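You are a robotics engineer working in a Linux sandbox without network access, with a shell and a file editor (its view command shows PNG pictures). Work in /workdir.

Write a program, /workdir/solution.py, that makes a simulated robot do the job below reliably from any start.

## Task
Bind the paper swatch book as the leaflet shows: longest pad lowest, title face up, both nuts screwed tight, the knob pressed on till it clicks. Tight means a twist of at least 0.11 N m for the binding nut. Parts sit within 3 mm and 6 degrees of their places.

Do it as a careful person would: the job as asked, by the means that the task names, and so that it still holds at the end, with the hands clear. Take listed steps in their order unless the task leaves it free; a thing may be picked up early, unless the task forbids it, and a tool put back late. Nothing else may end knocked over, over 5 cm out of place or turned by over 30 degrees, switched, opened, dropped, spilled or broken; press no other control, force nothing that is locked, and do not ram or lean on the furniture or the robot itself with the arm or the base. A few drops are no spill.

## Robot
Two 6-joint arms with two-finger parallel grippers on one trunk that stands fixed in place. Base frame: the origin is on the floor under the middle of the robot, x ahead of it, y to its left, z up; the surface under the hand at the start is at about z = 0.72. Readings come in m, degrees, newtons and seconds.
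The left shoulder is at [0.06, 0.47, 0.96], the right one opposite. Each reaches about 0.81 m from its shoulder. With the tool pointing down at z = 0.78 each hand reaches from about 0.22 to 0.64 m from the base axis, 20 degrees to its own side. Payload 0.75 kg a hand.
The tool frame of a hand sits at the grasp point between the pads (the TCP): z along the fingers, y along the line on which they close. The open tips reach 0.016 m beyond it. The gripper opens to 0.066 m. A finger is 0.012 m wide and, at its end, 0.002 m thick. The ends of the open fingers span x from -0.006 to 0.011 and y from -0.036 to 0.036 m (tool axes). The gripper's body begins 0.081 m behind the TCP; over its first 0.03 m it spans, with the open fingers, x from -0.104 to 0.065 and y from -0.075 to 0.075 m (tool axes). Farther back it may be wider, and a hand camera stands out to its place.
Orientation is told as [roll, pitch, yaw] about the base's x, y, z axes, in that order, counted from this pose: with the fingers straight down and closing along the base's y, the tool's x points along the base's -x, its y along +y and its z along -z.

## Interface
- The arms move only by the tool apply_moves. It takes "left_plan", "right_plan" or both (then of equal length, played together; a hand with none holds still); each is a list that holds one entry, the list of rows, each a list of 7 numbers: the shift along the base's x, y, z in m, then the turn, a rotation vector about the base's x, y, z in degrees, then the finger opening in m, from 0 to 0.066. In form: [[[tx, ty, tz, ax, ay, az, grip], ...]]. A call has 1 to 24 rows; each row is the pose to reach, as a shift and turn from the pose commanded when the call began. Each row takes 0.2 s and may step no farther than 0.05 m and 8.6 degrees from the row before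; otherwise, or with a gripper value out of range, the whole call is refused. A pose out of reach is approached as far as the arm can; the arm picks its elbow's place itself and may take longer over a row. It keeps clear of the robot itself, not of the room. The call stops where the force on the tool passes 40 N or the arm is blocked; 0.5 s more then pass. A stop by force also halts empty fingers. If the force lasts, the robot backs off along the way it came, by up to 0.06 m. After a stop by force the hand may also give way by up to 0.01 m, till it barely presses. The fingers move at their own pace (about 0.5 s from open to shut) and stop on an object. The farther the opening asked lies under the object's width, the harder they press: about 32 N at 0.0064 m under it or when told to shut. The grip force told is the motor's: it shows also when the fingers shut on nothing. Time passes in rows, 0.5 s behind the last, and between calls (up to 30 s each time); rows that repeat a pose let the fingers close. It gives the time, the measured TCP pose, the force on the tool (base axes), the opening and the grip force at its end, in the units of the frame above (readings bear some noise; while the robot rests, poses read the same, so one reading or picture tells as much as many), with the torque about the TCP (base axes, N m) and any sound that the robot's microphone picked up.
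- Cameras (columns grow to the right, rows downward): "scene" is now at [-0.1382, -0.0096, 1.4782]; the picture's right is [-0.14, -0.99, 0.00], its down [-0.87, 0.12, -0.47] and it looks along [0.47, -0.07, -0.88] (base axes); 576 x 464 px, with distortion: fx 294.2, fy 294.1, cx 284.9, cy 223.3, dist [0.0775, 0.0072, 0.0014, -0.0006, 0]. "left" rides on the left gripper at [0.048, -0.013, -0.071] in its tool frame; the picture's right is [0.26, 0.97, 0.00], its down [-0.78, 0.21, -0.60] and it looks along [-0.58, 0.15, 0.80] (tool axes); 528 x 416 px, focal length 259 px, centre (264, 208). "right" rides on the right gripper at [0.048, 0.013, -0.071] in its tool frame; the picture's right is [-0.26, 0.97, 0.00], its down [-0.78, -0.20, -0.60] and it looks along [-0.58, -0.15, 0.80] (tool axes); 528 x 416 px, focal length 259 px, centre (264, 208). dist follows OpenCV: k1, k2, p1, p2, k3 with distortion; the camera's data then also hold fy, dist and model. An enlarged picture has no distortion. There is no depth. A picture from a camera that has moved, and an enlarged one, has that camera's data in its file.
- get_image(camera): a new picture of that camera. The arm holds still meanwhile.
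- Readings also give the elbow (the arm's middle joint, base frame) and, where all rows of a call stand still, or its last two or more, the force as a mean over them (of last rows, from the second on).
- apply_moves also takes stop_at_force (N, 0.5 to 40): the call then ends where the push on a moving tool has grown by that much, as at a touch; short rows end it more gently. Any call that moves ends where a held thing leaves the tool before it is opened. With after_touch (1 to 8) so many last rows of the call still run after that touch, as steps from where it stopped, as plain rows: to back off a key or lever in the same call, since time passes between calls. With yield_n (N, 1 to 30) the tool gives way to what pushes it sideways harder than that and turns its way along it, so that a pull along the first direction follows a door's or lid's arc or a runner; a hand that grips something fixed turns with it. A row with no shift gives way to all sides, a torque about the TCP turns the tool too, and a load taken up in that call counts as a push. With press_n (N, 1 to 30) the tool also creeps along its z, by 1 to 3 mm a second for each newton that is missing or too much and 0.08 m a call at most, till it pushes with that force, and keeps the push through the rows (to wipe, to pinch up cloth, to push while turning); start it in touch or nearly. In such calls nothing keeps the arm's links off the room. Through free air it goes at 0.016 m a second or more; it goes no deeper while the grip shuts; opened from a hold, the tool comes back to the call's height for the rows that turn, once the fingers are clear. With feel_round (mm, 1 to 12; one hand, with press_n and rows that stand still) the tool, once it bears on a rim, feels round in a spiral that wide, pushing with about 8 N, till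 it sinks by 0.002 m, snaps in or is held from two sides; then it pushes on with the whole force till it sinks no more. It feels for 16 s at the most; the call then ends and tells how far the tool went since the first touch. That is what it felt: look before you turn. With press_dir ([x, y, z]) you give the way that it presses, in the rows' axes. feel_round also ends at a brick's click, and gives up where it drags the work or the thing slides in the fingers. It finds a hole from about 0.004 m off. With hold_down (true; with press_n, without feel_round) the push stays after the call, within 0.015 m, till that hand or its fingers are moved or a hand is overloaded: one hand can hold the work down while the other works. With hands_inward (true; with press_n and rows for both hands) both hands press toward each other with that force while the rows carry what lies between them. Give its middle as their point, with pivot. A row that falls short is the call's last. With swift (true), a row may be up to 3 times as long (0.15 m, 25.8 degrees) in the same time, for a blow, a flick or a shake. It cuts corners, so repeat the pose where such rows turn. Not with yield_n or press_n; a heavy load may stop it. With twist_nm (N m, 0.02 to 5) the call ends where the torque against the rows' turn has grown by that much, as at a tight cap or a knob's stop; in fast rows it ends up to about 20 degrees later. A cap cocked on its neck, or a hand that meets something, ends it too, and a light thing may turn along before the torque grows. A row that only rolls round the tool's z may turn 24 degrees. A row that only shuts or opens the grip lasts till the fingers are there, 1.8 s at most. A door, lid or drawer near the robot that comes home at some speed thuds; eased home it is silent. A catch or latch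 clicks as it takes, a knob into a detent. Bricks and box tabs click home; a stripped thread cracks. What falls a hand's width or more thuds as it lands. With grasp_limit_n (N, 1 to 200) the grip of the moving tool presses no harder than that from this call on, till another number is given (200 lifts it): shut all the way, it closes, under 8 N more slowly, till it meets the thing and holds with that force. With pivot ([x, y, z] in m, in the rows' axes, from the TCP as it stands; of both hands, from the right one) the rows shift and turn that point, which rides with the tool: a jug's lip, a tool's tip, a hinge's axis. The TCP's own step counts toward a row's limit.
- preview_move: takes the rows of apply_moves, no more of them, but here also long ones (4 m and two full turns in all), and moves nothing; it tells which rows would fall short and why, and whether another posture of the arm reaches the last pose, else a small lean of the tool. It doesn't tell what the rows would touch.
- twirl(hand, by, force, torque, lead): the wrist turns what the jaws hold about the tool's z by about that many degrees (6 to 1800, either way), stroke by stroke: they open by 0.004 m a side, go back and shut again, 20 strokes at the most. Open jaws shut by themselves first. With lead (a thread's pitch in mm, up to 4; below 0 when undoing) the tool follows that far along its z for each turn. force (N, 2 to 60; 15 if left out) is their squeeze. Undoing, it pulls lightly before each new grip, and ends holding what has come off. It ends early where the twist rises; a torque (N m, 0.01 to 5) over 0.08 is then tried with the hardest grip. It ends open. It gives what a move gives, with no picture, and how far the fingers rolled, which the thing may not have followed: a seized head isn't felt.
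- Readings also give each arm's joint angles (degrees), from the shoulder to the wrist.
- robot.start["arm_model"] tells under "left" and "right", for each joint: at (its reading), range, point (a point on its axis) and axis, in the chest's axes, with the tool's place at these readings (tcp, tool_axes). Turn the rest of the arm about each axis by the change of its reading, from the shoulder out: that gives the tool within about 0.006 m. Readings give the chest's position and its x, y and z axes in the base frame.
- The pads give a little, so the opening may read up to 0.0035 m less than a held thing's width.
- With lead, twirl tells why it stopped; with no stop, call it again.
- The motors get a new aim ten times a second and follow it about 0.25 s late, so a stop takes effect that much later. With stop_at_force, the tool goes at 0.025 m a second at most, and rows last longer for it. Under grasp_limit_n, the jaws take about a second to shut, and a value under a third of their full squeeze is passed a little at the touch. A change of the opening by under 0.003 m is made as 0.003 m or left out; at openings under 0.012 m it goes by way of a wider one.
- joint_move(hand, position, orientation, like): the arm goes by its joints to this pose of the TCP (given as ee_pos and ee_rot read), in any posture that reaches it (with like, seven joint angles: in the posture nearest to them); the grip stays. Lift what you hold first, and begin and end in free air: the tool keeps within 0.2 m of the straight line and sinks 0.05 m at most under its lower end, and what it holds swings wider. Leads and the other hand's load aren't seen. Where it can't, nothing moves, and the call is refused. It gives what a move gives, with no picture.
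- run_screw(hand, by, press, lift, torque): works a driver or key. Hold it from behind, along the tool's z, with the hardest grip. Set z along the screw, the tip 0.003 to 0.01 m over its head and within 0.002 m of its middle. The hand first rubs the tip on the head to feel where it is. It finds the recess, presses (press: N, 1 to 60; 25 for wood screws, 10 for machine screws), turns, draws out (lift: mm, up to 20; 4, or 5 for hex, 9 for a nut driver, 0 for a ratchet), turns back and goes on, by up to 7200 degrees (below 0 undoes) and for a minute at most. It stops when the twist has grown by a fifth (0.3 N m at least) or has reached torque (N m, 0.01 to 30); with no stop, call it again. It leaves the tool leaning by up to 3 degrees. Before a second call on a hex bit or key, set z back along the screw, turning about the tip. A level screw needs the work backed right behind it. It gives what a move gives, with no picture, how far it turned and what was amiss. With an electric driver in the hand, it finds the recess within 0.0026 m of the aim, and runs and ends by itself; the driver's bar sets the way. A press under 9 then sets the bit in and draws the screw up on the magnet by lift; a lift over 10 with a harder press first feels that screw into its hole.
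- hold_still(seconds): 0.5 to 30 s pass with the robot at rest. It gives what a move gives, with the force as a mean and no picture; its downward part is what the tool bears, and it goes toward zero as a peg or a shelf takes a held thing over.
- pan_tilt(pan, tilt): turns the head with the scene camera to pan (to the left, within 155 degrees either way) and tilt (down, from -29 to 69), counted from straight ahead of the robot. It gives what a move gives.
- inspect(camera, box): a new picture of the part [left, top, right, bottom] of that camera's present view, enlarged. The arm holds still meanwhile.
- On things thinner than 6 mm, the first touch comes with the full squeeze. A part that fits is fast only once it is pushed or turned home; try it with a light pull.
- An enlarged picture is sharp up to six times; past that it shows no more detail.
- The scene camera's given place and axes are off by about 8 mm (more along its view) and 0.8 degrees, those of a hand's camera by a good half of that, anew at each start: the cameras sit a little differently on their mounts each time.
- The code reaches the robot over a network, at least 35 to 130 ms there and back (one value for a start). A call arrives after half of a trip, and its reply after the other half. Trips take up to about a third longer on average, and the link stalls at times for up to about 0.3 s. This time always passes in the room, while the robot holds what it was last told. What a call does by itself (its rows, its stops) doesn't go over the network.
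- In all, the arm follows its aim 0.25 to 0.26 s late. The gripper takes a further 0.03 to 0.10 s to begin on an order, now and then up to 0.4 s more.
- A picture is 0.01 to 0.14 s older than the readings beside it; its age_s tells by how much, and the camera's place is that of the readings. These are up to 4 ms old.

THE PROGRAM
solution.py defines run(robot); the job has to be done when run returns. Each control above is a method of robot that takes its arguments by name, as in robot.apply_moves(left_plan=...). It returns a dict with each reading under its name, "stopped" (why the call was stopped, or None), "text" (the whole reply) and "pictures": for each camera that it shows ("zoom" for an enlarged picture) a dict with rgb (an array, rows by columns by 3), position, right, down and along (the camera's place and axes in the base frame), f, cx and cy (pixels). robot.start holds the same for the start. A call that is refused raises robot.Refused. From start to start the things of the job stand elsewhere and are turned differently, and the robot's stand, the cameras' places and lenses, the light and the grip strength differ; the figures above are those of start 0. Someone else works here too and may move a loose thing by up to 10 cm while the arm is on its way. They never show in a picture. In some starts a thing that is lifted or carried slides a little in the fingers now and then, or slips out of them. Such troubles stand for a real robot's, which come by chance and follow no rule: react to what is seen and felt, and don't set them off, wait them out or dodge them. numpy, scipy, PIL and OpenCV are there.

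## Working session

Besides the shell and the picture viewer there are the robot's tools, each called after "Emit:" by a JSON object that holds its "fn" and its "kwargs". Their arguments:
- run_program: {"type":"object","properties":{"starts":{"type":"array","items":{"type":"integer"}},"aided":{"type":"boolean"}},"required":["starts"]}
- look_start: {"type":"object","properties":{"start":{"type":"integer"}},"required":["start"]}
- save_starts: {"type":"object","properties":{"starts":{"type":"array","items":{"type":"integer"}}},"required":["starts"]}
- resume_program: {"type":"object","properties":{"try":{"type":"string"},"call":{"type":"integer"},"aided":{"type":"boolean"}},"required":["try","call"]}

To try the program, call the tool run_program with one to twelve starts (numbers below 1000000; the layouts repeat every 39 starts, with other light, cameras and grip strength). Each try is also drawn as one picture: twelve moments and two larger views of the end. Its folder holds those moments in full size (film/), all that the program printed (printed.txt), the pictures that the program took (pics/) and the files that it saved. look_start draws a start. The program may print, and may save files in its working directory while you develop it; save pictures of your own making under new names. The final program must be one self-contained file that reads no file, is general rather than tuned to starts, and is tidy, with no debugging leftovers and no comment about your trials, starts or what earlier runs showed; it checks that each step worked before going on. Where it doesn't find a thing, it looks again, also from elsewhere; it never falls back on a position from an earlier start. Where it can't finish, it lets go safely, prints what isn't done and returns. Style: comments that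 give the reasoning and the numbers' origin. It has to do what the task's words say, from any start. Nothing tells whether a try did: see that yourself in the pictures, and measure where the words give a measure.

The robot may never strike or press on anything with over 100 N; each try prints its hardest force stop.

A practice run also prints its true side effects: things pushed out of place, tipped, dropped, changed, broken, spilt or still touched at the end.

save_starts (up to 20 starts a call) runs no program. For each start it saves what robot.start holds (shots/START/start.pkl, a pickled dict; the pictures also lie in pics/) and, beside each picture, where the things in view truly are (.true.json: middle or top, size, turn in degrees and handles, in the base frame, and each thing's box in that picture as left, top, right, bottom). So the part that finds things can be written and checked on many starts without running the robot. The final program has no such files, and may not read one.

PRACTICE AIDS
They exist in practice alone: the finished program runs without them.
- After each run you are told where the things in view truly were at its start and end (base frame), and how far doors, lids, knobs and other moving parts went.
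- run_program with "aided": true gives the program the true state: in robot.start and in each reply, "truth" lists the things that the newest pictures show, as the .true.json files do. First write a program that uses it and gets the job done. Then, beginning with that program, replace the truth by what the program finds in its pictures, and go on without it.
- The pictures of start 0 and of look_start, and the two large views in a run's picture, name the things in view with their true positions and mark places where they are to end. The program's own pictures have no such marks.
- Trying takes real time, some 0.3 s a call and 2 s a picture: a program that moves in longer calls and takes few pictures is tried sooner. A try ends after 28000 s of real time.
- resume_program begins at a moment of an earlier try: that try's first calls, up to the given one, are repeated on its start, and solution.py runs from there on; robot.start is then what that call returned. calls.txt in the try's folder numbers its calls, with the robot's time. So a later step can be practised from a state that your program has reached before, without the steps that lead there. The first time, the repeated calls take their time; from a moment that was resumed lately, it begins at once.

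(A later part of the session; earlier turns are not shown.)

Emit:
{"fn": "run_program", "kwargs": {"starts": [13,14,16,19,22,23,24,26,27,33,37,11], "aided": true}}

```text
start 13: the program ran to its end; ended at 510 s after 326 calls; force stops 0; side effects: none; picture: runs/044_start13/film.png
truly, at the start (base frame, m): swatch pad middle [0.391, 0.147, 0.741], turned -90.0 degrees; swatch pad middle [0.387, -0.209, 0.741], turned -90.0 degrees; swatch pad middle [0.383, -0.385, 0.741], turned -90.0 degrees; swatch pad middle [0.379, 0.235, 0.741], turned -90.0 degrees; swatch pad middle [0.375, 0.059, 0.741], turned -90.0 degrees; swatch pad middle [0.371, -0.297, 0.741], turned -90.0 degrees; swatch pad middle [0.553, 0.235, 0.741], turned -90.0 degrees; swatch pad middle [0.557, 0.059, 0.741], turned -90.0 degrees; swatch pad middle [0.561, -0.297, 0.741], turned -90.0 degrees; front cover middle [0.566, -0.209, 0.74], turned -90.0 degrees; spine strip middle [0.57, 0.147, 0.74], turned -90.0 degrees; binding nut middle [0.462, -0.334, 0.735], turned -83.0 degrees; binding nut middle [0.659, -0.206, 0.726], turned 97.0 degrees; pull knob middle [0.443, -0.467, 0.728], turned -123.0 degrees; posted back cover middle [0.44, -0.075, 0.758], turned -90.0 degrees; swatch kit board middle [0.46, -0.075, 0.729], turned -90.0 degrees
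truly, at the end (base frame, m): swatch pad middle [0.456, -0.074, 0.737], turned -90.0 degrees; swatch pad middle [0.459, -0.075, 0.741], turned -90.0 degrees; swatch pad middle [0.463, -0.077, 0.745], turned -89.0 degrees; swatch pad middle [0.467, -0.076, 0.749], turned -90.0 degrees; swatch pad middle [0.471, -0.075, 0.753], turned -90.0 degrees; swatch pad middle [0.417, -0.234, 0.739], turned -90.0 degrees; swatch pad middle [0.553, 0.235, 0.741], turned -90.0 degrees; swatch pad middle [0.557, 0.059, 0.741], turned -90.0 degrees; swatch pad middle [0.561, -0.297, 0.741], turned -90.0 degrees; front cover middle [0.566, -0.209, 0.74], turned -90.0 degrees; spine strip middle [0.57, 0.147, 0.74], turned -90.0 degrees; binding nut middle [0.462, -0.334, 0.735], turned -83.0 degrees; pull knob middle [0.443, -0.467, 0.728], turned -123.0 degrees; posted back cover middle [0.44, -0.075, 0.758], turned -90.0 degrees
truly, parts that move: embossing roller carrier plate slides from 0 (shut) to 250 (open) mm: 0 at the start, 0 to 0 on the way, 0 at the end
83 STOPPED on purpose: drop of the 142 mm pad
the 142 mm pad is no longer between the fingers; trying again
213 STOPPED on purpose: drop of the 118 mm pad
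the 118 mm pad is no longer between the fingers; trying again
309 STOPPED on purpose: drop of the 102 mm pad
the 102 mm pad is no longer between the fingers; trying again
Stopped: no way found to bring the 102 mm pad to its place.
Not done: the 102 mm pad is not fitted, the 94 mm pad is not fitted, the 86 mm pad is not fitted, the 78 mm pad is not fitted, the front cover is not fitted, the spine strip is not fitted, the first nut is not fitted, the second nut is not fitted, the knob is not fitted.
cpu 57

start 14: the program ran to its end; ended at 584 s after 356 calls; force stops 0; side effects: none; picture: runs/044_start14/film.png
truly, at the start (base frame, m): swatch pad middle [0.341, 0.147, 0.741], turned -90.0 degrees; swatch pad middle [0.337, -0.209, 0.741], turned -90.0 degrees; swatch pad middle [0.333, -0.385, 0.741], turned -90.0 degrees; swatch pad middle [0.329, 0.235, 0.741], turned -90.0 degrees; swatch pad middle [0.325, 0.059, 0.741], turned -90.0 degrees; swatch pad middle [0.321, -0.297, 0.741], turned -90.0 degrees; swatch pad middle [0.503, 0.235, 0.741], turned -90.0 degrees; swatch pad middle [0.507, 0.059, 0.741], turned -90.0 degrees; swatch pad middle [0.511, -0.297, 0.741], turned -90.0 degrees; front cover middle [0.516, -0.209, 0.74], turned -90.0 degrees; spine strip middle [0.52, 0.147, 0.74], turned -90.0 degrees; binding nut middle [0.614, -0.192, 0.726], turned -71.0 degrees; binding nut middle [0.456, 0.112, 0.735], turned -172.0 degrees; pull knob middle [0.425, -0.154, 0.737], turned -92.0 degrees; posted back cover middle [0.39, -0.075, 0.758], turned -90.0 degrees; swatch kit board middle [0.41, -0.075, 0.729], turned -90.0 degrees
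truly, at the end (base frame, m): swatch pad middle [0.406, -0.075, 0.737], turned -89.0 degrees; swatch pad middle [0.41, -0.076, 0.741], turned -89.0 degrees; swatch pad middle [0.414, -0.075, 0.745], turned -90.0 degrees; swatch pad middle [0.418, -0.075, 0.749], turned -90.0 degrees; swatch pad middle [0.422, -0.074, 0.753], turned -90.0 degrees; swatch pad middle [0.401, -0.12, 0.745], turned -90.0 degrees; swatch pad middle [0.503, 0.235, 0.741], turned -90.0 degrees; swatch pad middle [0.507, 0.059, 0.741], turned -90.0 degrees; swatch pad middle [0.511, -0.297, 0.741], turned -90.0 degrees; front cover middle [0.516, -0.209, 0.74], turned -90.0 degrees; spine strip middle [0.52, 0.147, 0.74], turned -90.0 degrees; binding nut middle [0.456, 0.112, 0.735], turned -171.0 degrees; pull knob middle [0.429, -0.168, 0.737], turned -156.0 degrees; posted back cover middle [0.391, -0.075, 0.758], turned -90.0 degrees; swatch kit board middle [0.41, -0.075, 0.729], turned -90.0 degrees
truly, parts that move: embossing roller carrier plate slides from 0 (shut) to 250 (open) mm: 0 at the start, 0 to 0 on the way, 0 at the end
94 STOPPED on purpose: drop of the 142 mm pad
the 142 mm pad is no longer between the fingers; trying again
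153 STOPPED on purpose: drop of the 126 mm pad
the 126 mm pad is no longer between the fingers; trying again
214 STOPPED on purpose: drop of the 118 mm pad
the 118 mm pad is no longer between the fingers; trying again
284 STOPPED on purpose: drop of the 110 mm pad
the 110 mm pad is no longer between the fingers; trying again
339 STOPPED on purpose: drop of the 102 mm pad
the 102 mm pad is no longer between the fingers; trying again
Stopped: no way found to bring the 102 mm pad to its place.
Not done: the 102 mm pad is not fitted, the 94 mm pad is not fitted, the 86 mm pad is not fitted, the 78 mm pad is not fitted, the front cover is not fitted, the spine strip is not fitted, the first nut is not fitted, the second nut is not fitted, the knob is not fitted.
cpu 67

start 16: the program ran to its end; ended at 564 s after 339 calls; force stops 0; side effects: none; picture: runs/044_start16/film.png
truly, at the start (base frame, m): swatch pad middle [0.341, 0.147, 0.741], turned -90.0 degrees; swatch pad middle [0.337, -0.209, 0.741], turned -90.0 degrees; swatch pad middle [0.333, -0.385, 0.741], turned -90.0 degrees; swatch pad middle [0.329, 0.235, 0.741], turned -90.0 degrees; swatch pad middle [0.325, 0.059, 0.741], turned -90.0 degrees; swatch pad middle [0.321, -0.297, 0.741], turned -90.0 degrees; swatch pad middle [0.503, 0.235, 0.741], turned -90.0 degrees; swatch pad middle [0.507, 0.059, 0.741], turned -90.0 degrees; swatch pad middle [0.511, -0.297, 0.741], turned -90.0 degrees; front cover middle [0.516, -0.209, 0.74], turned -90.0 degrees; spine strip middle [0.52, 0.147, 0.74], turned -90.0 degrees; binding nut middle [0.5, -0.08, 0.735], turned 69.0 degrees; pull knob middle [0.406, -0.467, 0.728], turned 67.0 degrees; posted back cover middle [0.39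, -0.075, 0.758], turned -90.0 degrees; swatch kit board middle [0.41, -0.075, 0.729], turned -90.0 degrees; swatch book leaflet middle [0.755, 0.188, 0.853], turned -88.0 degrees
truly, at the end (base frame, m): swatch pad middle [0.406, -0.074, 0.737], turned -90.0 degrees; swatch pad middle [0.41, -0.074, 0.741], turned -90.0 degrees; swatch pad middle [0.414, -0.075, 0.745], turned -90.0 degrees; swatch pad middle [0.418, -0.074, 0.749], turned -90.0 degrees; swatch pad middle [0.422, -0.074, 0.753], turned -90.0 degrees; swatch pad middle [0.387, -0.236, 0.738], turned -91.0 degrees; swatch pad middle [0.503, 0.235, 0.741], turned -90.0 degrees; swatch pad middle [0.507, 0.059, 0.741], turned -90.0 degrees; swatch pad middle [0.511, -0.297, 0.741], turned -90.0 degrees; front cover middle [0.516, -0.209, 0.74], turned -90.0 degrees; spine strip middle [0.52, 0.147, 0.74], turned -90.0 degrees; binding nut middle [0.5, -0.08, 0.735], turned 69.0 degrees; pull knob middle [0.406, -0.467, 0.728], turned 67.0 degrees; posted back cover middle [0.391, -0.075, 0.758], turned -90.0 degrees; swatch kit board middle [0.41, -0.075, 0.729], turned -90.0 degrees
truly, parts that move: embossing roller carrier plate slides from 0 (shut) to 250 (open) mm: 0 at the start, 0 to 0 on the way, 0 at the end
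140 STOPPED on purpose: drop of the 134 mm pad
the 134 mm pad is no longer between the fingers; trying again
262 STOPPED on purpose: drop of the 110 mm pad
the 110 mm pad is no longer between the fingers; trying again
322 STOPPED on purpose: drop of the 102 mm pad
the 102 mm pad is no longer between the fingers; trying again
Stopped: no way found to bring the 102 mm pad to its place.
Not done: the 102 mm pad is not fitted, the 94 mm pad is not fitted, the 86 mm pad is not fitted, the 78 mm pad is not fitted, the front cover is not fitted, the spine strip is not fitted, the first nut is not fitted, the second nut is not fitted, the knob is not fitted.
cpu 59

start 19: the program ran to its end; ended at 2306 s after 1184 calls; force stops 0; side effects: none; picture: runs/044_start19/film.png
truly, at the start (base frame, m): swatch pad middle [0.341, 0.147, 0.741], turned -90.0 degrees; swatch pad middle [0.337, -0.209, 0.741], turned -90.0 degrees; swatch pad middle [0.333, -0.385, 0.741], turned -90.0 degrees; swatch pad middle [0.329, 0.235, 0.741], turned -90.0 degrees; swatch pad middle [0.325, 0.059, 0.741], turned -90.0 degrees; swatch pad middle [0.321, -0.297, 0.741], turned -90.0 degrees; swatch pad middle [0.503, 0.235, 0.741], turned -90.0 degrees; swatch pad middle [0.507, 0.059, 0.741], turned -90.0 degrees; swatch pad middle [0.511, -0.297, 0.741], turned -90.0 degrees; front cover middle [0.516, -0.209, 0.74], turned -90.0 degrees; spine strip middle [0.52, 0.147, 0.74], turned -90.0 degrees; binding nut middle [0.451, -0.22, 0.735], turned -21.0 degrees; binding nut middle [0.42, -0.144, 0.735], turned 145.0 degrees; pull knob middle [0.462, -0.15, 0.737], turned 65.0 degrees; posted back cover middle [0.39, -0.075, 0.758], turned -90.0 degrees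; swatch kit board middle [0.41, -0.075, 0.729], turned -90.0 degrees
truly, at the end (base frame, m): swatch pad middle [0.404, -0.076, 0.737], turned -90.0 degrees; swatch pad middle [0.408, -0.075, 0.741], turned -90.0 degrees; swatch pad middle [0.412, -0.076, 0.745], turned -90.0 degrees; swatch pad middle [0.416, -0.074, 0.749], turned -91.0 degrees; swatch pad middle [0.42, -0.074, 0.753], turned -91.0 degrees; swatch pad middle [0.424, -0.074, 0.757], turned -91.0 degrees; swatch pad middle [0.428, -0.074, 0.761], turned -90.0 degrees; swatch pad middle [0.432, -0.074, 0.765], turned -91.0 degrees; front cover middle [0.441, -0.074, 0.772], turned -91.0 degrees; pull knob middle [0.3, -0.129, 0.737], turned 46.0 degrees; posted back cover middle [0.389, -0.075, 0.758], turned -90.0 degrees; swatch kit board middle [0.41, -0.075, 0.729], turned -90.0 degrees
truly, parts that move: embossing roller carrier plate slides from 0 (shut) to 250 (open) mm: 0 at the start, 0 to 0 on the way, 0 at the end
85 STOPPED on purpose: drop of the 142 mm pad
the 142 mm pad is no longer between the fingers; trying again
210 STOPPED on purpose: drop of the 118 mm pad
the left arm was stopped on purpose: drop of the 118 mm pad; trying again
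277 STOPPED on purpose: drop of the 110 mm pad
the 110 mm pad is no longer between the fingers; trying again
369 STOPPED on purpose: drop of the 94 mm pad
the 94 mm pad is no longer between the fingers; trying again
481 STOPPED on purpose: drop of the 86 mm pad
the 86 mm pad is no longer between the fingers; trying again
537 STOPPED on purpose: drop of the front cover
the front cover is no longer between the fingers; trying again
the front cover is not where it was seen; trying again
the front cover is not where it was seen; trying again
693 STOPPED on purpose: drop of the first nut
the first nut is no longer between the fingers; trying again
The first nut is down. Twist: 0.15 N m by the motors, 0.19 N m by the grip.
852 STOPPED on purpose: drop of the second nut
the second nut is no longer between the fingers; trying again
The second nut is down. Twist: 0.10 N m by the motors, 0.19 N m by the grip.
1073 STOPPED on purpose: drop of the knob
the knob is no longer between the fingers; trying again
Stopped: the knob was not found.
Not done: the knob is not fitted.
cpu 194

start 22: the program ran to its end; ended at 3591 s after 3108 calls; force stops 0; side effects: none; picture: runs/044_start22/film.png
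truly, at the start (base frame, m): swatch pad middle [0.391, 0.097, 0.741], turned -90.0 degrees; swatch pad middle [0.387, -0.259, 0.741], turned -90.0 degrees; swatch pad middle [0.383, -0.435, 0.741], turned -90.0 degrees; swatch pad middle [0.379, 0.185, 0.741], turned -90.0 degrees; swatch pad middle [0.375, 0.009, 0.741], turned -90.0 degrees; swatch pad middle [0.371, -0.347, 0.741], turned -90.0 degrees; swatch pad middle [0.553, 0.185, 0.741], turned -90.0 degrees; swatch pad middle [0.557, 0.009, 0.741], turned -90.0 degrees; swatch pad middle [0.561, -0.347, 0.741], turned -90.0 degrees; front cover middle [0.566, -0.259, 0.74], turned -90.0 degrees; spine strip middle [0.57, 0.097, 0.74], turned -90.0 degrees; binding nut middle [0.679, -0.139, 0.726], turned -37.0 degrees; binding nut middle [0.539, -0.193, 0.735], turned 44.0 degrees; pull knob middle [0.49, -0.485, 0.737], turned -112.0 degrees; posted back cover middle [0.44, -0.125, 0.758], turned -90.0 degrees; swatch kit board middle [0.46, -0.125, 0.729], turned -90.0 degrees
truly, at the end (base frame, m): swatch pad middle [0.434, -0.129, 0.737], turned -135.0 degrees; swatch pad middle [0.387, -0.26, 0.741], turned -90.0 degrees; swatch pad middle [0.383, -0.436, 0.741], turned -90.0 degrees; swatch pad middle [0.38, 0.184, 0.741], turned -90.0 degrees; swatch pad middle [0.376, 0.008, 0.741], turned -90.0 degrees; swatch pad middle [0.371, -0.348, 0.741], turned -90.0 degrees; swatch pad middle [0.554, 0.184, 0.741], turned -90.0 degrees; swatch pad middle [0.558, 0.008, 0.741], turned -90.0 degrees; swatch pad middle [0.561, -0.348, 0.741], turned -90.0 degrees; front cover middle [0.566, -0.26, 0.74], turned -90.0 degrees; spine strip middle [0.571, 0.096, 0.74], turned -90.0 degrees; binding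 nut middle [0.539, -0.194, 0.735], turned 44.0 degrees; pull knob middle [0.49, -0.486, 0.737], turned -112.0 degrees; posted back cover middle [0.441, -0.126, 0.758], turned -90.0 degrees; swatch kit board middle [0.46, -0.126, 0.729], turned -90.0 degrees
truly, parts that move: embossing roller carrier plate slides from 0 (shut) to 250 (open) mm: 0 at the start, 0 to 0 on the way, 0 at the end
111 STOPPED on purpose: drop of the 142 mm pad
the 142 mm pad is no longer between the fingers; trying again
the 142 mm pad does not go on; trying again
the 142 mm pad does not go on; trying again
the 142 mm pad does not go on; trying again
the 142 mm pad does not go on; trying again
the 142 mm pad does not go on; trying again
the 142 mm pad does not go on; trying again
the 142 mm pad does not go on; trying again
the 142 mm pad does not go on; trying again
the 142 mm pad does not go on; trying again
the 142 mm pad does not go on; trying again
the 142 mm pad does not go on; trying again
Stopped: the 142 mm pad could not be fitted.
Not done: the 142 mm pad is not fitted, the 134 mm pad is not fitted, the 126 mm pad is not fitted, the 118 mm pad is not fitted, the 110 mm pad is not fitted, the 102 mm pad is not fitted, the 94 mm pad is not fitted, the 86 mm pad is not fitted, the 78 mm pad is not fitted, the front cover is not fitted, the spine strip is not fitted, the first nut is not fitted, the second nut is not fitted, the knob is not fitted.
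cpu 93

start 23: the program ran to its end; ended at 597 s after 384 calls; force stops 0; side effects: none; picture: runs/044_start23/film.png
truly, at the start (base frame, m): swatch pad middle [0.391, 0.097, 0.741], turned -90.0 degrees; swatch pad middle [0.387, -0.259, 0.741], turned -90.0 degrees; swatch pad middle [0.383, -0.435, 0.741], turned -90.0 degrees; swatch pad middle [0.379, 0.185, 0.741], turned -90.0 degrees; swatch pad middle [0.375, 0.009, 0.741], turned -90.0 degrees; swatch pad middle [0.371, -0.347, 0.741], turned -90.0 degrees; swatch pad middle [0.553, 0.185, 0.741], turned -90.0 degrees; swatch pad middle [0.557, 0.009, 0.741], turned -90.0 degrees; swatch pad middle [0.561, -0.347, 0.741], turned -90.0 degrees; front cover middle [0.566, -0.259, 0.74], turned -90.0 degrees; spine strip middle [0.57, 0.097, 0.74], turned -90.0 degrees; binding nut middle [0.491, 0.133, 0.735], turned -115.0 degrees; binding nut middle [0.636, -0.395, 0.726], turned -21.0 degrees; posted back cover middle [0.44, -0.125, 0.758], turned -90.0 degrees; swatch kit board middle [0.46, -0.125, 0.729], turned -90.0 degrees
truly, at the end (base frame, m): swatch pad middle [0.441, -0.125, 0.737], turned -135.0 degrees; swatch pad middle [0.431, -0.115, 0.741], turned -135.0 degrees; swatch pad middle [0.383, -0.435, 0.741], turned -90.0 degrees; swatch pad middle [0.379, 0.185, 0.741], turned -90.0 degrees; swatch pad middle [0.375, 0.009, 0.741], turned -90.0 degrees; swatch pad middle [0.371, -0.347, 0.741], turned -90.0 degrees; swatch pad middle [0.553, 0.185, 0.741], turned -90.0 degrees; swatch pad middle [0.557, 0.009, 0.741], turned -90.0 degrees; swatch pad middle [0.561, -0.347, 0.741], turned -90.0 degrees; front cover middle [0.566, -0.259, 0.74],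 turned -90.0 degrees; spine strip middle [0.57, 0.097, 0.74], turned -90.0 degrees; binding nut middle [0.491, 0.133, 0.735], turned -115.0 degrees; posted back cover middle [0.44, -0.125, 0.758], turned -90.0 degrees; swatch kit board middle [0.46, -0.125, 0.729], turned -90.0 degrees
truly, parts that move: embossing roller carrier plate slides from 0 (shut) to 250 (open) mm: 0 at the start, 0 to 0 on the way, 0 at the end
55 STOPPED on purpose: drop of the 142 mm pad
the 142 mm pad is no longer between the fingers; trying again
127 STOPPED on purpose: drop of the 134 mm pad
the 134 mm pad is no longer between the fingers; trying again
the place for the 134 mm pad is not seen; trying again
the place for the 134 mm pad is not seen; trying again
the place for the 134 mm pad is not seen; trying again
the place for the 134 mm pad is not seen; trying again
the place for the 134 mm pad is not seen; trying again
the place for the 134 mm pad is not seen; trying again
the place for the 134 mm pad is not seen; trying again
the place for the 134 mm pad is not seen; trying again
the place for the 134 mm pad is not seen; trying again
the place for the 134 mm pad is not seen; trying again
the place for the 134 mm pad is not seen; trying again
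Stopped: the 134 mm pad could not be fitted.
Not done: the 134 mm pad is not fitted, the 126 mm pad is not fitted, the 118 mm pad is not fitted, the 110 mm pad is not fitted, the 102 mm pad is not fitted, the 94 mm pad is not fitted, the 86 mm pad is not fitted, the 78 mm pad is not fitted, the front cover is not fitted, the spine strip is not fitted, the first nut is not fitted, the second nut is not fitted, the knob is not fitted.
cpu 74

start 24: the program ran to its end; ended at 2018 s after 1028 calls; force stops 0; side effects: none; picture: runs/044_start24/film.png
truly, at the start (base frame, m): swatch pad middle [0.341, 0.147, 0.741], turned -90.0 degrees; swatch pad middle [0.337, -0.209, 0.741], turned -90.0 degrees; swatch pad middle [0.333, -0.385, 0.741], turned -90.0 degrees; swatch pad middle [0.329, 0.235, 0.741], turned -90.0 degrees; swatch pad middle [0.325, 0.059, 0.741], turned -90.0 degrees; swatch pad middle [0.321, -0.297, 0.741], turned -90.0 degrees; swatch pad middle [0.503, 0.235, 0.741], turned -90.0 degrees; swatch pad middle [0.507, 0.059, 0.741], turned -90.0 degrees; swatch pad middle [0.511, -0.297, 0.741], turned -90.0 degrees; front cover middle [0.516, -0.209, 0.74], turned -90.0 degrees; spine strip middle [0.52, 0.147, 0.74], turned -90.0 degrees; binding nut middle [0.58, 0.164, 0.726], turned 176.0 degrees; binding nut middle [0.385, -0.132, 0.735], turned 64.0 degrees; pull knob middle [0.538, -0.437, 0.737], turned -174.0 degrees; posted back cover middle [0.39, -0.075, 0.758], turned -90.0 degrees; swatch kit board middle [0.41, -0.075, 0.729], turned -90.0 degrees
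truly, at the end (base frame, m): swatch pad middle [0.404, -0.075, 0.737], turned -91.0 degrees; swatch pad middle [0.408, -0.075, 0.741], turned -91.0 degrees; swatch pad middle [0.412, -0.074, 0.745], turned -91.0 degrees; swatch pad middle [0.416, -0.075, 0.749], turned -91.0 degrees; swatch pad middle [0.42, -0.075, 0.753], turned -91.0 degrees; swatch pad middle [0.424, -0.075, 0.757], turned -91.0 degrees; swatch pad middle [0.428, -0.076, 0.761], turned -90.0 degrees; swatch pad middle [0.432, -0.076, 0.765], turned -90.0 degrees; swatch pad middle [0.436, -0.076, 0.769], turned -90.0 degrees; front cover middle [0.441, -0.076, 0.772], turned -90.0 degrees; spine strip middle [0.463, -0.076, 0.775], turned -90.0 degrees; binding nut middle [0.463, -0.061, 0.783], turned 135.0 degrees; binding nut middle [0.463, -0.091, 0.783], turned -97.0 degrees; pull knob middle [0.316, -0.075, 0.744], turned 129.0 degrees; posted back cover middle [0.389, -0.075, 0.758], turned -90.0 degrees; swatch kit board middle [0.409, -0.075, 0.729], turned -90.0 degrees
truly, parts that move: embossing roller carrier plate slides from 0 (shut) to 250 (open) mm: 0 at the start, 0 to 0 on the way, 0 at the end
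81 STOPPED on purpose: drop of the 142 mm pad
the 142 mm pad is no longer between the fingers; trying again
180 STOPPED on purpose: drop of the 126 mm pad
the 126 mm pad is no longer between the fingers; trying again
305 STOPPED on purpose: drop of the 110 mm pad
the 110 mm pad is no longer between the fingers; trying again
393 STOPPED on purpose: drop of the 94 mm pad
the 94 mm pad is no longer between the fingers; trying again
421 STOPPED on purpose: drop of the 86 mm pad
the 86 mm pad is no longer between the fingers; trying again
528 STOPPED on purpose: drop of the front cover
the front cover is no longer between the fingers; trying again
555 STOPPED on purpose: drop of the spine strip
the spine strip is no longer between the fingers; trying again
620 STOPPED on purpose: drop of the first nut
the left arm was stopped on purpose: drop of the first nut; trying again
623 STOPPED in row 7 (left hand): the held thing left the tool; the comman
the first nut is no longer between the fingers; trying again
The first nut is down. Twist: 0.16 N m by the motors, 0.15 N m by the grip.
759 STOPPED on purpose: drop of the second nut
the second nut is no longer between the fingers; trying again
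The second nut is down. Twist: 0.10 N m by the motors, 0.15 N m by the grip.
1025 HEARD snap
The swatch book is bound.
cpu 166

start 26: the program ran to its end; ended at 301 s after 182 calls; force stops 0; side effects: none; picture: runs/044_start26/film.png
truly, at the start (base frame, m): swatch pad middle [0.391, 0.197, 0.741], turned -90.0 degrees; swatch pad middle [0.387, -0.159, 0.741], turned -90.0 degrees; swatch pad middle [0.383, -0.335, 0.741], turned -90.0 degrees; swatch pad middle [0.379, 0.285, 0.741], turned -90.0 degrees; swatch pad middle [0.375, 0.109, 0.741], turned -90.0 degrees; swatch pad middle [0.371, -0.247, 0.741], turned -90.0 degrees; swatch pad middle [0.553, 0.285, 0.741], turned -90.0 degrees; swatch pad middle [0.557, 0.109, 0.741], turned -90.0 degrees; swatch pad middle [0.561, -0.247, 0.741], turned -90.0 degrees; front cover middle [0.566, -0.159, 0.74], turned -90.0 degrees; spine strip middle [0.57, 0.197, 0.74], turned -90.0 degrees; binding nut middle [0.645, 0.239, 0.726], turned 155.0 degrees; binding nut middle [0.597, -0.308, 0.735], turned -18.0 degrees; posted back cover middle [0.44, -0.025, 0.758], turned -90.0 degrees; swatch kit board middle [0.46, -0.025, 0.729], turned -90.0 degrees
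truly, at the end (base frame, m): swatch pad middle [0.455, -0.025, 0.737], turned -90.0 degrees; swatch pad middle [0.459, -0.026, 0.741], turned -90.0 degrees; swatch pad middle [0.436, -0.3, 0.737], turned -90.0 degrees; swatch pad middle [0.379, 0.285, 0.741], turned -90.0 degrees; swatch pad middle [0.375, 0.109, 0.741], turned -90.0 degrees; swatch pad middle [0.371, -0.247, 0.741], turned -89.0 degrees; swatch pad middle [0.553, 0.285, 0.741], turned -90.0 degrees; swatch pad middle [0.557, 0.109, 0.741], turned -90.0 degrees; swatch pad middle [0.561, -0.247, 0.741], turned -90.0 degrees; front cover middle [0.566, -0.159, 0.74], turned -90.0 degrees; spine strip middle [0.57, 0.197, 0.74], turned -90.0 degrees
truly, parts that move: embossing roller carrier plate slides from 0 (shut) to 250 (open) mm: 0 at the start, 0 to 0 on the way, 0 at the end
134 STOPPED on purpose: drop of the 134 mm pad
the 134 mm pad is no longer between the fingers; trying again
164 STOPPED on purpose: drop of the 126 mm pad
the 126 mm pad is no longer between the fingers; trying again
Stopped: no way found to bring the 126 mm pad to its place.
Not done: the 126 mm pad is not fitted, the 118 mm pad is not fitted, the 110 mm pad is not fitted, the 102 mm pad is not fitted, the 94 mm pad is not fitted, the 86 mm pad is not fitted, the 78 mm pad is not fitted, the front cover is not fitted, the spine strip is not fitted, the first nut is not fitted, the second nut is not fitted, the knob is not fitted.
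cpu 46

start 27: the program ran to its end; ended at 632 s after 410 calls; force stops 0; side effects: none; picture: runs/044_start27/film.png
truly, at the start (base frame, m): swatch pad middle [0.341, 0.097, 0.741], turned -90.0 degrees; swatch pad middle [0.337, -0.259, 0.741], turned -90.0 degrees; swatch pad middle [0.333, -0.435, 0.741], turned -90.0 degrees; swatch pad middle [0.329, 0.185, 0.741], turned -90.0 degrees; swatch pad middle [0.325, 0.009, 0.741], turned -90.0 degrees; swatch pad middle [0.321, -0.347, 0.741], turned -90.0 degrees; swatch pad middle [0.503, 0.185, 0.741], turned -90.0 degrees; swatch pad middle [0.507, 0.009, 0.741], turned -90.0 degrees; swatch pad middle [0.511, -0.347, 0.741], turned -90.0 degrees; front cover middle [0.516, -0.259, 0.74], turned -90.0 degrees; spine strip middle [0.52, 0.097, 0.74], turned -90.0 degrees; binding nut middle [0.428, -0.338, 0.735], turned 128.0 degrees; binding nut middle [0.501, -0.148, 0.735], turned 29.0 degrees; pull knob middle [0.51, -0.459, 0.737], turned 135.0 degrees; posted back cover middle [0.39, -0.125, 0.758], turned -90.0 degrees; swatch kit board middle [0.41, -0.125, 0.729], turned -90.0 degrees
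truly, at the end (base frame, m): swatch pad middle [0.405, -0.123, 0.737], turned -92.0 degrees; swatch pad middle [0.393, -0.097, 0.741], turned -89.0 degrees; swatch pad middle [0.414, -0.124, 0.745], turned -90.0 degrees; swatch pad middle [0.417, -0.126, 0.749], turned -89.0 degrees; swatch pad middle [0.421, -0.125, 0.753], turned -89.0 degrees; swatch pad middle [0.321, -0.347, 0.741], turned -90.0 degrees; swatch pad middle [0.503, 0.185, 0.741], turned -90.0 degrees; swatch pad middle [0.507, 0.009, 0.741], turned -90.0 degrees; swatch pad middle [0.511, -0.347, 0.741], turned -90.0 degrees; front cover middle [0.516, -0.259, 0.74], turned -90.0 degrees; spine strip middle [0.52, 0.097, 0.74], turned -90.0 degrees; binding nut middle [0.428, -0.338, 0.735], turned 128.0 degrees; pull knob middle [0.51, -0.459, 0.737], turned 135.0 degrees; posted back cover middle [0.39, -0.125, 0.758], turned -90.0 degrees; swatch kit board middle [0.41, -0.125, 0.729], turned -90.0 degrees
truly, parts that move: embossing roller carrier plate slides from 0 (shut) to 250 (open) mm: 0 at the start, 0 to 0 on the way, 0 at the end
84 STOPPED on purpose: drop of the 142 mm pad
the 142 mm pad is no longer between the fingers; trying again
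174 STOPPED on purpose: drop of the 126 mm pad
the 126 mm pad is no longer between the fingers; trying again
the place for the 126 mm pad is not seen; trying again
something keeps the right hand from coming down; trying again
something keeps the right hand from coming down; trying again
something keeps the right hand from coming down; trying again
312 STOPPED on purpose: drop of the 118 mm pad
the 118 mm pad is no longer between the fingers; trying again
the 110 mm pad does not seem to lie flat in its place; trying again
Stopped: no way found to bring the 110 mm pad to its place.
Not done: the 110 mm pad is not fitted, the 102 mm pad is not fitted, the 94 mm pad is not fitted, the 86 mm pad is not fitted, the 78 mm pad is not fitted, the front cover is not fitted, the spine strip is not fitted, the first nut is not fitted, the second nut is not fitted, the knob is not fitted.
cpu 74

start 33: the program ran to its end; ended at 998 s after 611 calls; force stops 0; side effects: none; picture: runs/044_start33/film.png
truly, at the start (base frame, m): swatch pad middle [0.391, 0.197, 0.741], turned -90.0 degrees; swatch pad middle [0.387, -0.159, 0.741], turned -90.0 degrees; swatch pad middle [0.383, -0.335, 0.741], turned -90.0 degrees; swatch pad middle [0.379, 0.285, 0.741], turned -90.0 degrees; swatch pad middle [0.375, 0.109, 0.741], turned -90.0 degrees; swatch pad middle [0.371, -0.247, 0.741], turned -90.0 degrees; swatch pad middle [0.553, 0.285, 0.741], turned -90.0 degrees; swatch pad middle [0.557, 0.109, 0.741], turned -90.0 degrees; swatch pad middle [0.561, -0.247, 0.741], turned -90.0 degrees; front cover middle [0.566, -0.159, 0.74], turned -90.0 degrees; spine strip middle [0.57, 0.197, 0.74], turned -90.0 degrees; binding nut middle [0.502, -0.196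, 0.735], turned -10.0 degrees; binding nut middle [0.486, -0.34, 0.735], turned 4.0 degrees; pull knob middle [0.628, -0.325, 0.728], turned -8.0 degrees; posted back cover middle [0.44, -0.025, 0.758], turned -90.0 degrees; swatch kit board middle [0.46, -0.025, 0.729], turned -90.0 degrees
truly, at the end (base frame, m): swatch pad middle [0.456, -0.025, 0.737], turned -90.0 degrees; swatch pad middle [0.46, -0.024, 0.741], turned -90.0 degrees; swatch pad middle [0.464, -0.023, 0.745], turned -91.0 degrees; swatch pad middle [0.468, -0.024, 0.749], turned -91.0 degrees; swatch pad middle [0.472, -0.024, 0.752], turned -90.0 degrees; swatch pad middle [0.476, -0.026, 0.756], turned -89.0 degrees; swatch pad middle [0.48, -0.025, 0.76], turned -90.0 degrees; swatch pad middle [0.484, -0.024, 0.764], turned -91.0 degrees; swatch pad middle [0.488, -0.025, 0.768], turned -90.0 degrees; front cover middle [0.468, -0.023, 0.772], turned -90.0 degrees; spine strip middle [0.57, 0.197, 0.74], turned -90.0 degrees; binding nut middle [0.502, -0.196, 0.735], turned -10.0 degrees; binding nut middle [0.486, -0.34, 0.735], turned 4.0 degrees; pull knob middle [0.628, -0.325, 0.728], turned -8.0 degrees
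121 STOPPED on purpose: drop of the 142 mm pad
the 142 mm pad is no longer between the fingers; trying again
232 STOPPED on purpose: drop of the 126 mm pad
the 126 mm pad is no longer between the fingers; trying again
401 STOPPED on purpose: drop of the 102 mm pad
the 102 mm pad is no longer between the fingers; trying again
595 STOPPED on purpose: drop of the front cover
the front cover is no longer between the fingers; trying again
Stopped: no way found to bring the front cover to its place.
Not done: the front cover is not fitted, the spine strip is not fitted, the first nut is not fitted, the second nut is not fitted, the knob is not fitted.
cpu 83

start 37: the program ran to its end; ended at 312 s after 181 calls; force stops 0; side effects: none; picture: runs/044_start37/film.png
truly, at the start (base frame, m): swatch pad middle [0.391, 0.097, 0.741], turned -90.0 degrees; swatch pad middle [0.387, -0.259, 0.741], turned -90.0 degrees; swatch pad middle [0.383, -0.435, 0.741], turned -90.0 degrees; swatch pad middle [0.379, 0.185, 0.741], turned -90.0 degrees; swatch pad middle [0.375, 0.009, 0.741], turned -90.0 degrees; swatch pad middle [0.371, -0.347, 0.741], turned -90.0 degrees; swatch pad middle [0.553, 0.185, 0.741], turned -90.0 degrees; swatch pad middle [0.557, 0.009, 0.741], turned -90.0 degrees; swatch pad middle [0.561, -0.347, 0.741], turned -90.0 degrees; front cover middle [0.566, -0.259, 0.74], turned -90.0 degrees; spine strip middle [0.57, 0.097, 0.74], turned -90.0 degrees; binding nut middle [0.442, -0.179, 0.735], turned 18.0 degrees; binding nut middle [0.629, -0.266, 0.726], turned -92.0 degrees; pull knob middle [0.476, -0.444, 0.737], turned -105.0 degrees; posted back cover middle [0.44, -0.125, 0.758], turned -90.0 degrees; swatch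 kit board middle [0.46, -0.125, 0.729], turned -90.0 degrees
truly, at the end (base frame, m): swatch pad middle [0.456, -0.124, 0.737], turned -91.0 degrees; swatch pad middle [0.46, -0.123, 0.741], turned -92.0 degrees; swatch pad middle [0.455, -0.204, 0.739], turned -89.0 degrees; swatch pad middle [0.379, 0.185, 0.741], turned -90.0 degrees; swatch pad middle [0.375, 0.009, 0.741], turned -90.0 degrees; swatch pad middle [0.371, -0.347, 0.741], turned -90.0 degrees; swatch pad middle [0.553, 0.185, 0.741], turned -90.0 degrees; swatch pad middle [0.557, 0.009, 0.741], turned -90.0 degrees; swatch pad middle [0.561, -0.347, 0.741], turned -90.0 degrees; front cover middle [0.566, -0.259, 0.74], turned -90.0 degrees; spine strip middle [0.57, 0.097, 0.74], turned -90.0 degrees; binding nut middle [0.442, -0.179, 0.735], turned 18.0 degrees; posted back cover middle [0.441, -0.125, 0.758], turned -90.0 degrees; swatch kit board middle [0.46, -0.125, 0.729], turned -90.0 degrees
truly, parts that move: embossing roller carrier plate slides from 0 (shut) to 250 (open) mm: 0 at the start, 0 to 0 on the way, 0 at the end
57 STOPPED on purpose: drop of the 142 mm pad
the 142 mm pad is no longer between the fingers; trying again
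132 STOPPED on purpose: drop of the 134 mm pad
the 134 mm pad is no longer between the fingers; trying again
164 STOPPED on purpose: drop of the 126 mm pad
the 126 mm pad is no longer between the fingers; trying again
Stopped: no way found to bring the 126 mm pad to its place.
Not done: the 126 mm pad is not fitted, the 118 mm pad is not fitted, the 110 mm pad is not fitted, the 102 mm pad is not fitted, the 94 mm pad is not fitted, the 86 mm pad is not fitted, the 78 mm pad is not fitted, the front cover is not fitted, the spine strip is not fitted, the first nut is not fitted, the second nut is not fitted, the knob is not fitted.
cpu 52

start 11: the program ran to its end; ended at 137 s after 80 calls; force stops 0; side effects: none; picture: runs/044_start11/film.png
truly, at the start (base frame, m): swatch pad middle [0.341, 0.047, 0.741], turned -90.0 degrees; swatch pad middle [0.337, -0.309, 0.741], turned -90.0 degrees; swatch pad middle [0.333, -0.485, 0.741], turned -90.0 degrees; swatch pad middle [0.329, 0.135, 0.741], turned -90.0 degrees; swatch pad middle [0.325, -0.041, 0.741], turned -90.0 degrees; swatch pad middle [0.321, -0.397, 0.741], turned -90.0 degrees; swatch pad middle [0.503, 0.135, 0.741], turned -90.0 degrees; swatch pad middle [0.507, -0.041, 0.741], turned -90.0 degrees; swatch pad middle [0.511, -0.397, 0.741], turned -90.0 degrees; front cover middle [0.516, -0.309, 0.74], turned -90.0 degrees; spine strip middle [0.52, 0.047, 0.74], turned -90.0 degrees; binding nut middle [0.483, 0.026, 0.735], turned 30.0 degrees; binding nut middle [0.584, -0.072, 0.726], turned -131.0 degrees; pull knob middle [0.483, -0.525, 0.737], turned 120.0 degrees; posted back cover middle [0.39, -0.175, 0.758], turned -90.0 degrees; swatch kit board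 middle [0.41, -0.175, 0.729], turned -90.0 degrees
truly, at the end (base frame, m): swatch pad middle [0.356, 0.019, 0.738], turned -89.0 degrees; swatch pad middle [0.337, -0.309, 0.741], turned -90.0 degrees; swatch pad middle [0.333, -0.485, 0.741], turned -90.0 degrees; swatch pad middle [0.329, 0.135, 0.741], turned -90.0 degrees; swatch pad middle [0.325, -0.041, 0.741], turned -90.0 degrees; swatch pad middle [0.321, -0.397, 0.741], turned -90.0 degrees; swatch pad middle [0.503, 0.135, 0.741], turned -90.0 degrees; swatch pad middle [0.507, -0.041, 0.741], turned -90.0 degrees; swatch pad middle [0.511, -0.397, 0.741], turned -90.0 degrees; front cover middle [0.516, -0.309, 0.74], turned -90.0 degrees; spine strip middle [0.52, 0.047, 0.74], turned -90.0 degrees; binding nut middle [0.483, 0.026, 0.735], turned 30.0 degrees; binding nut middle [0.584, -0.072, 0.726], turned -131.0 degrees; posted back cover middle [0.39, -0.175, 0.758], turned -90.0 degrees; swatch kit board middle [0.41, -0.175, 0.729], turned -90.0 degrees
64 STOPPED on purpose: drop of the 142 mm pad
the 142 mm pad is no longer between the fingers; trying again
Stopped: no way found to bring the 142 mm pad to its place.
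Not done: the 142 mm pad is not fitted, the 134 mm pad is not fitted, the 126 mm pad is not fitted, the 118 mm pad is not fitted, the 110 mm pad is not fitted, the 102 mm pad is not fitted, the 94 mm pad is not fitted, the 86 mm pad is not fitted, the 78 mm pad is not fitted, the front cover is not fitted, the spine strip is not fitted, the first nut is not fitted, the second nut is not fitted, the knob is not fitted.
cpu 37
```

```bash
cd /workdir; ls; wc -l src/*.py; cat build.sh; ls runs | tail -20
```

```text
__pycache__
build.sh
dev
m1.png
mont.py
pics
runs
shots
solution.py
src
start0
truthtab.py
tt.txt
v.png
v1.png
v2.png
  149 src/a_head.py
  238 src/b_arm.py
  335 src/c_vision.py
   86 src/d_survey.py
  163 src/e_kit.py
  177 src/f_plan.py
  462 src/g_job.py
   79 src/z_dev.py
 1689 total
#!/bin/sh
# ./build.sh [final | dev/file.py]
cd /workdir
if [ "$1" = final ]; then cat src/[a-y]_*.py > solution.py; else cat src/[a-y]_*.py $1 src/z_dev.py > solution.py; fi
python3 -m py_compile solution.py && wc -l solution.py
041_start8
042_start36
043_start12
043_start2
043_start3
043_start4
043_start6
043_start7
044_start11
044_start13
044_start14
044_start16
044_start19
044_start22
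044_start23
044_start24
044_start26
044_start27
044_start33
044_start37
```

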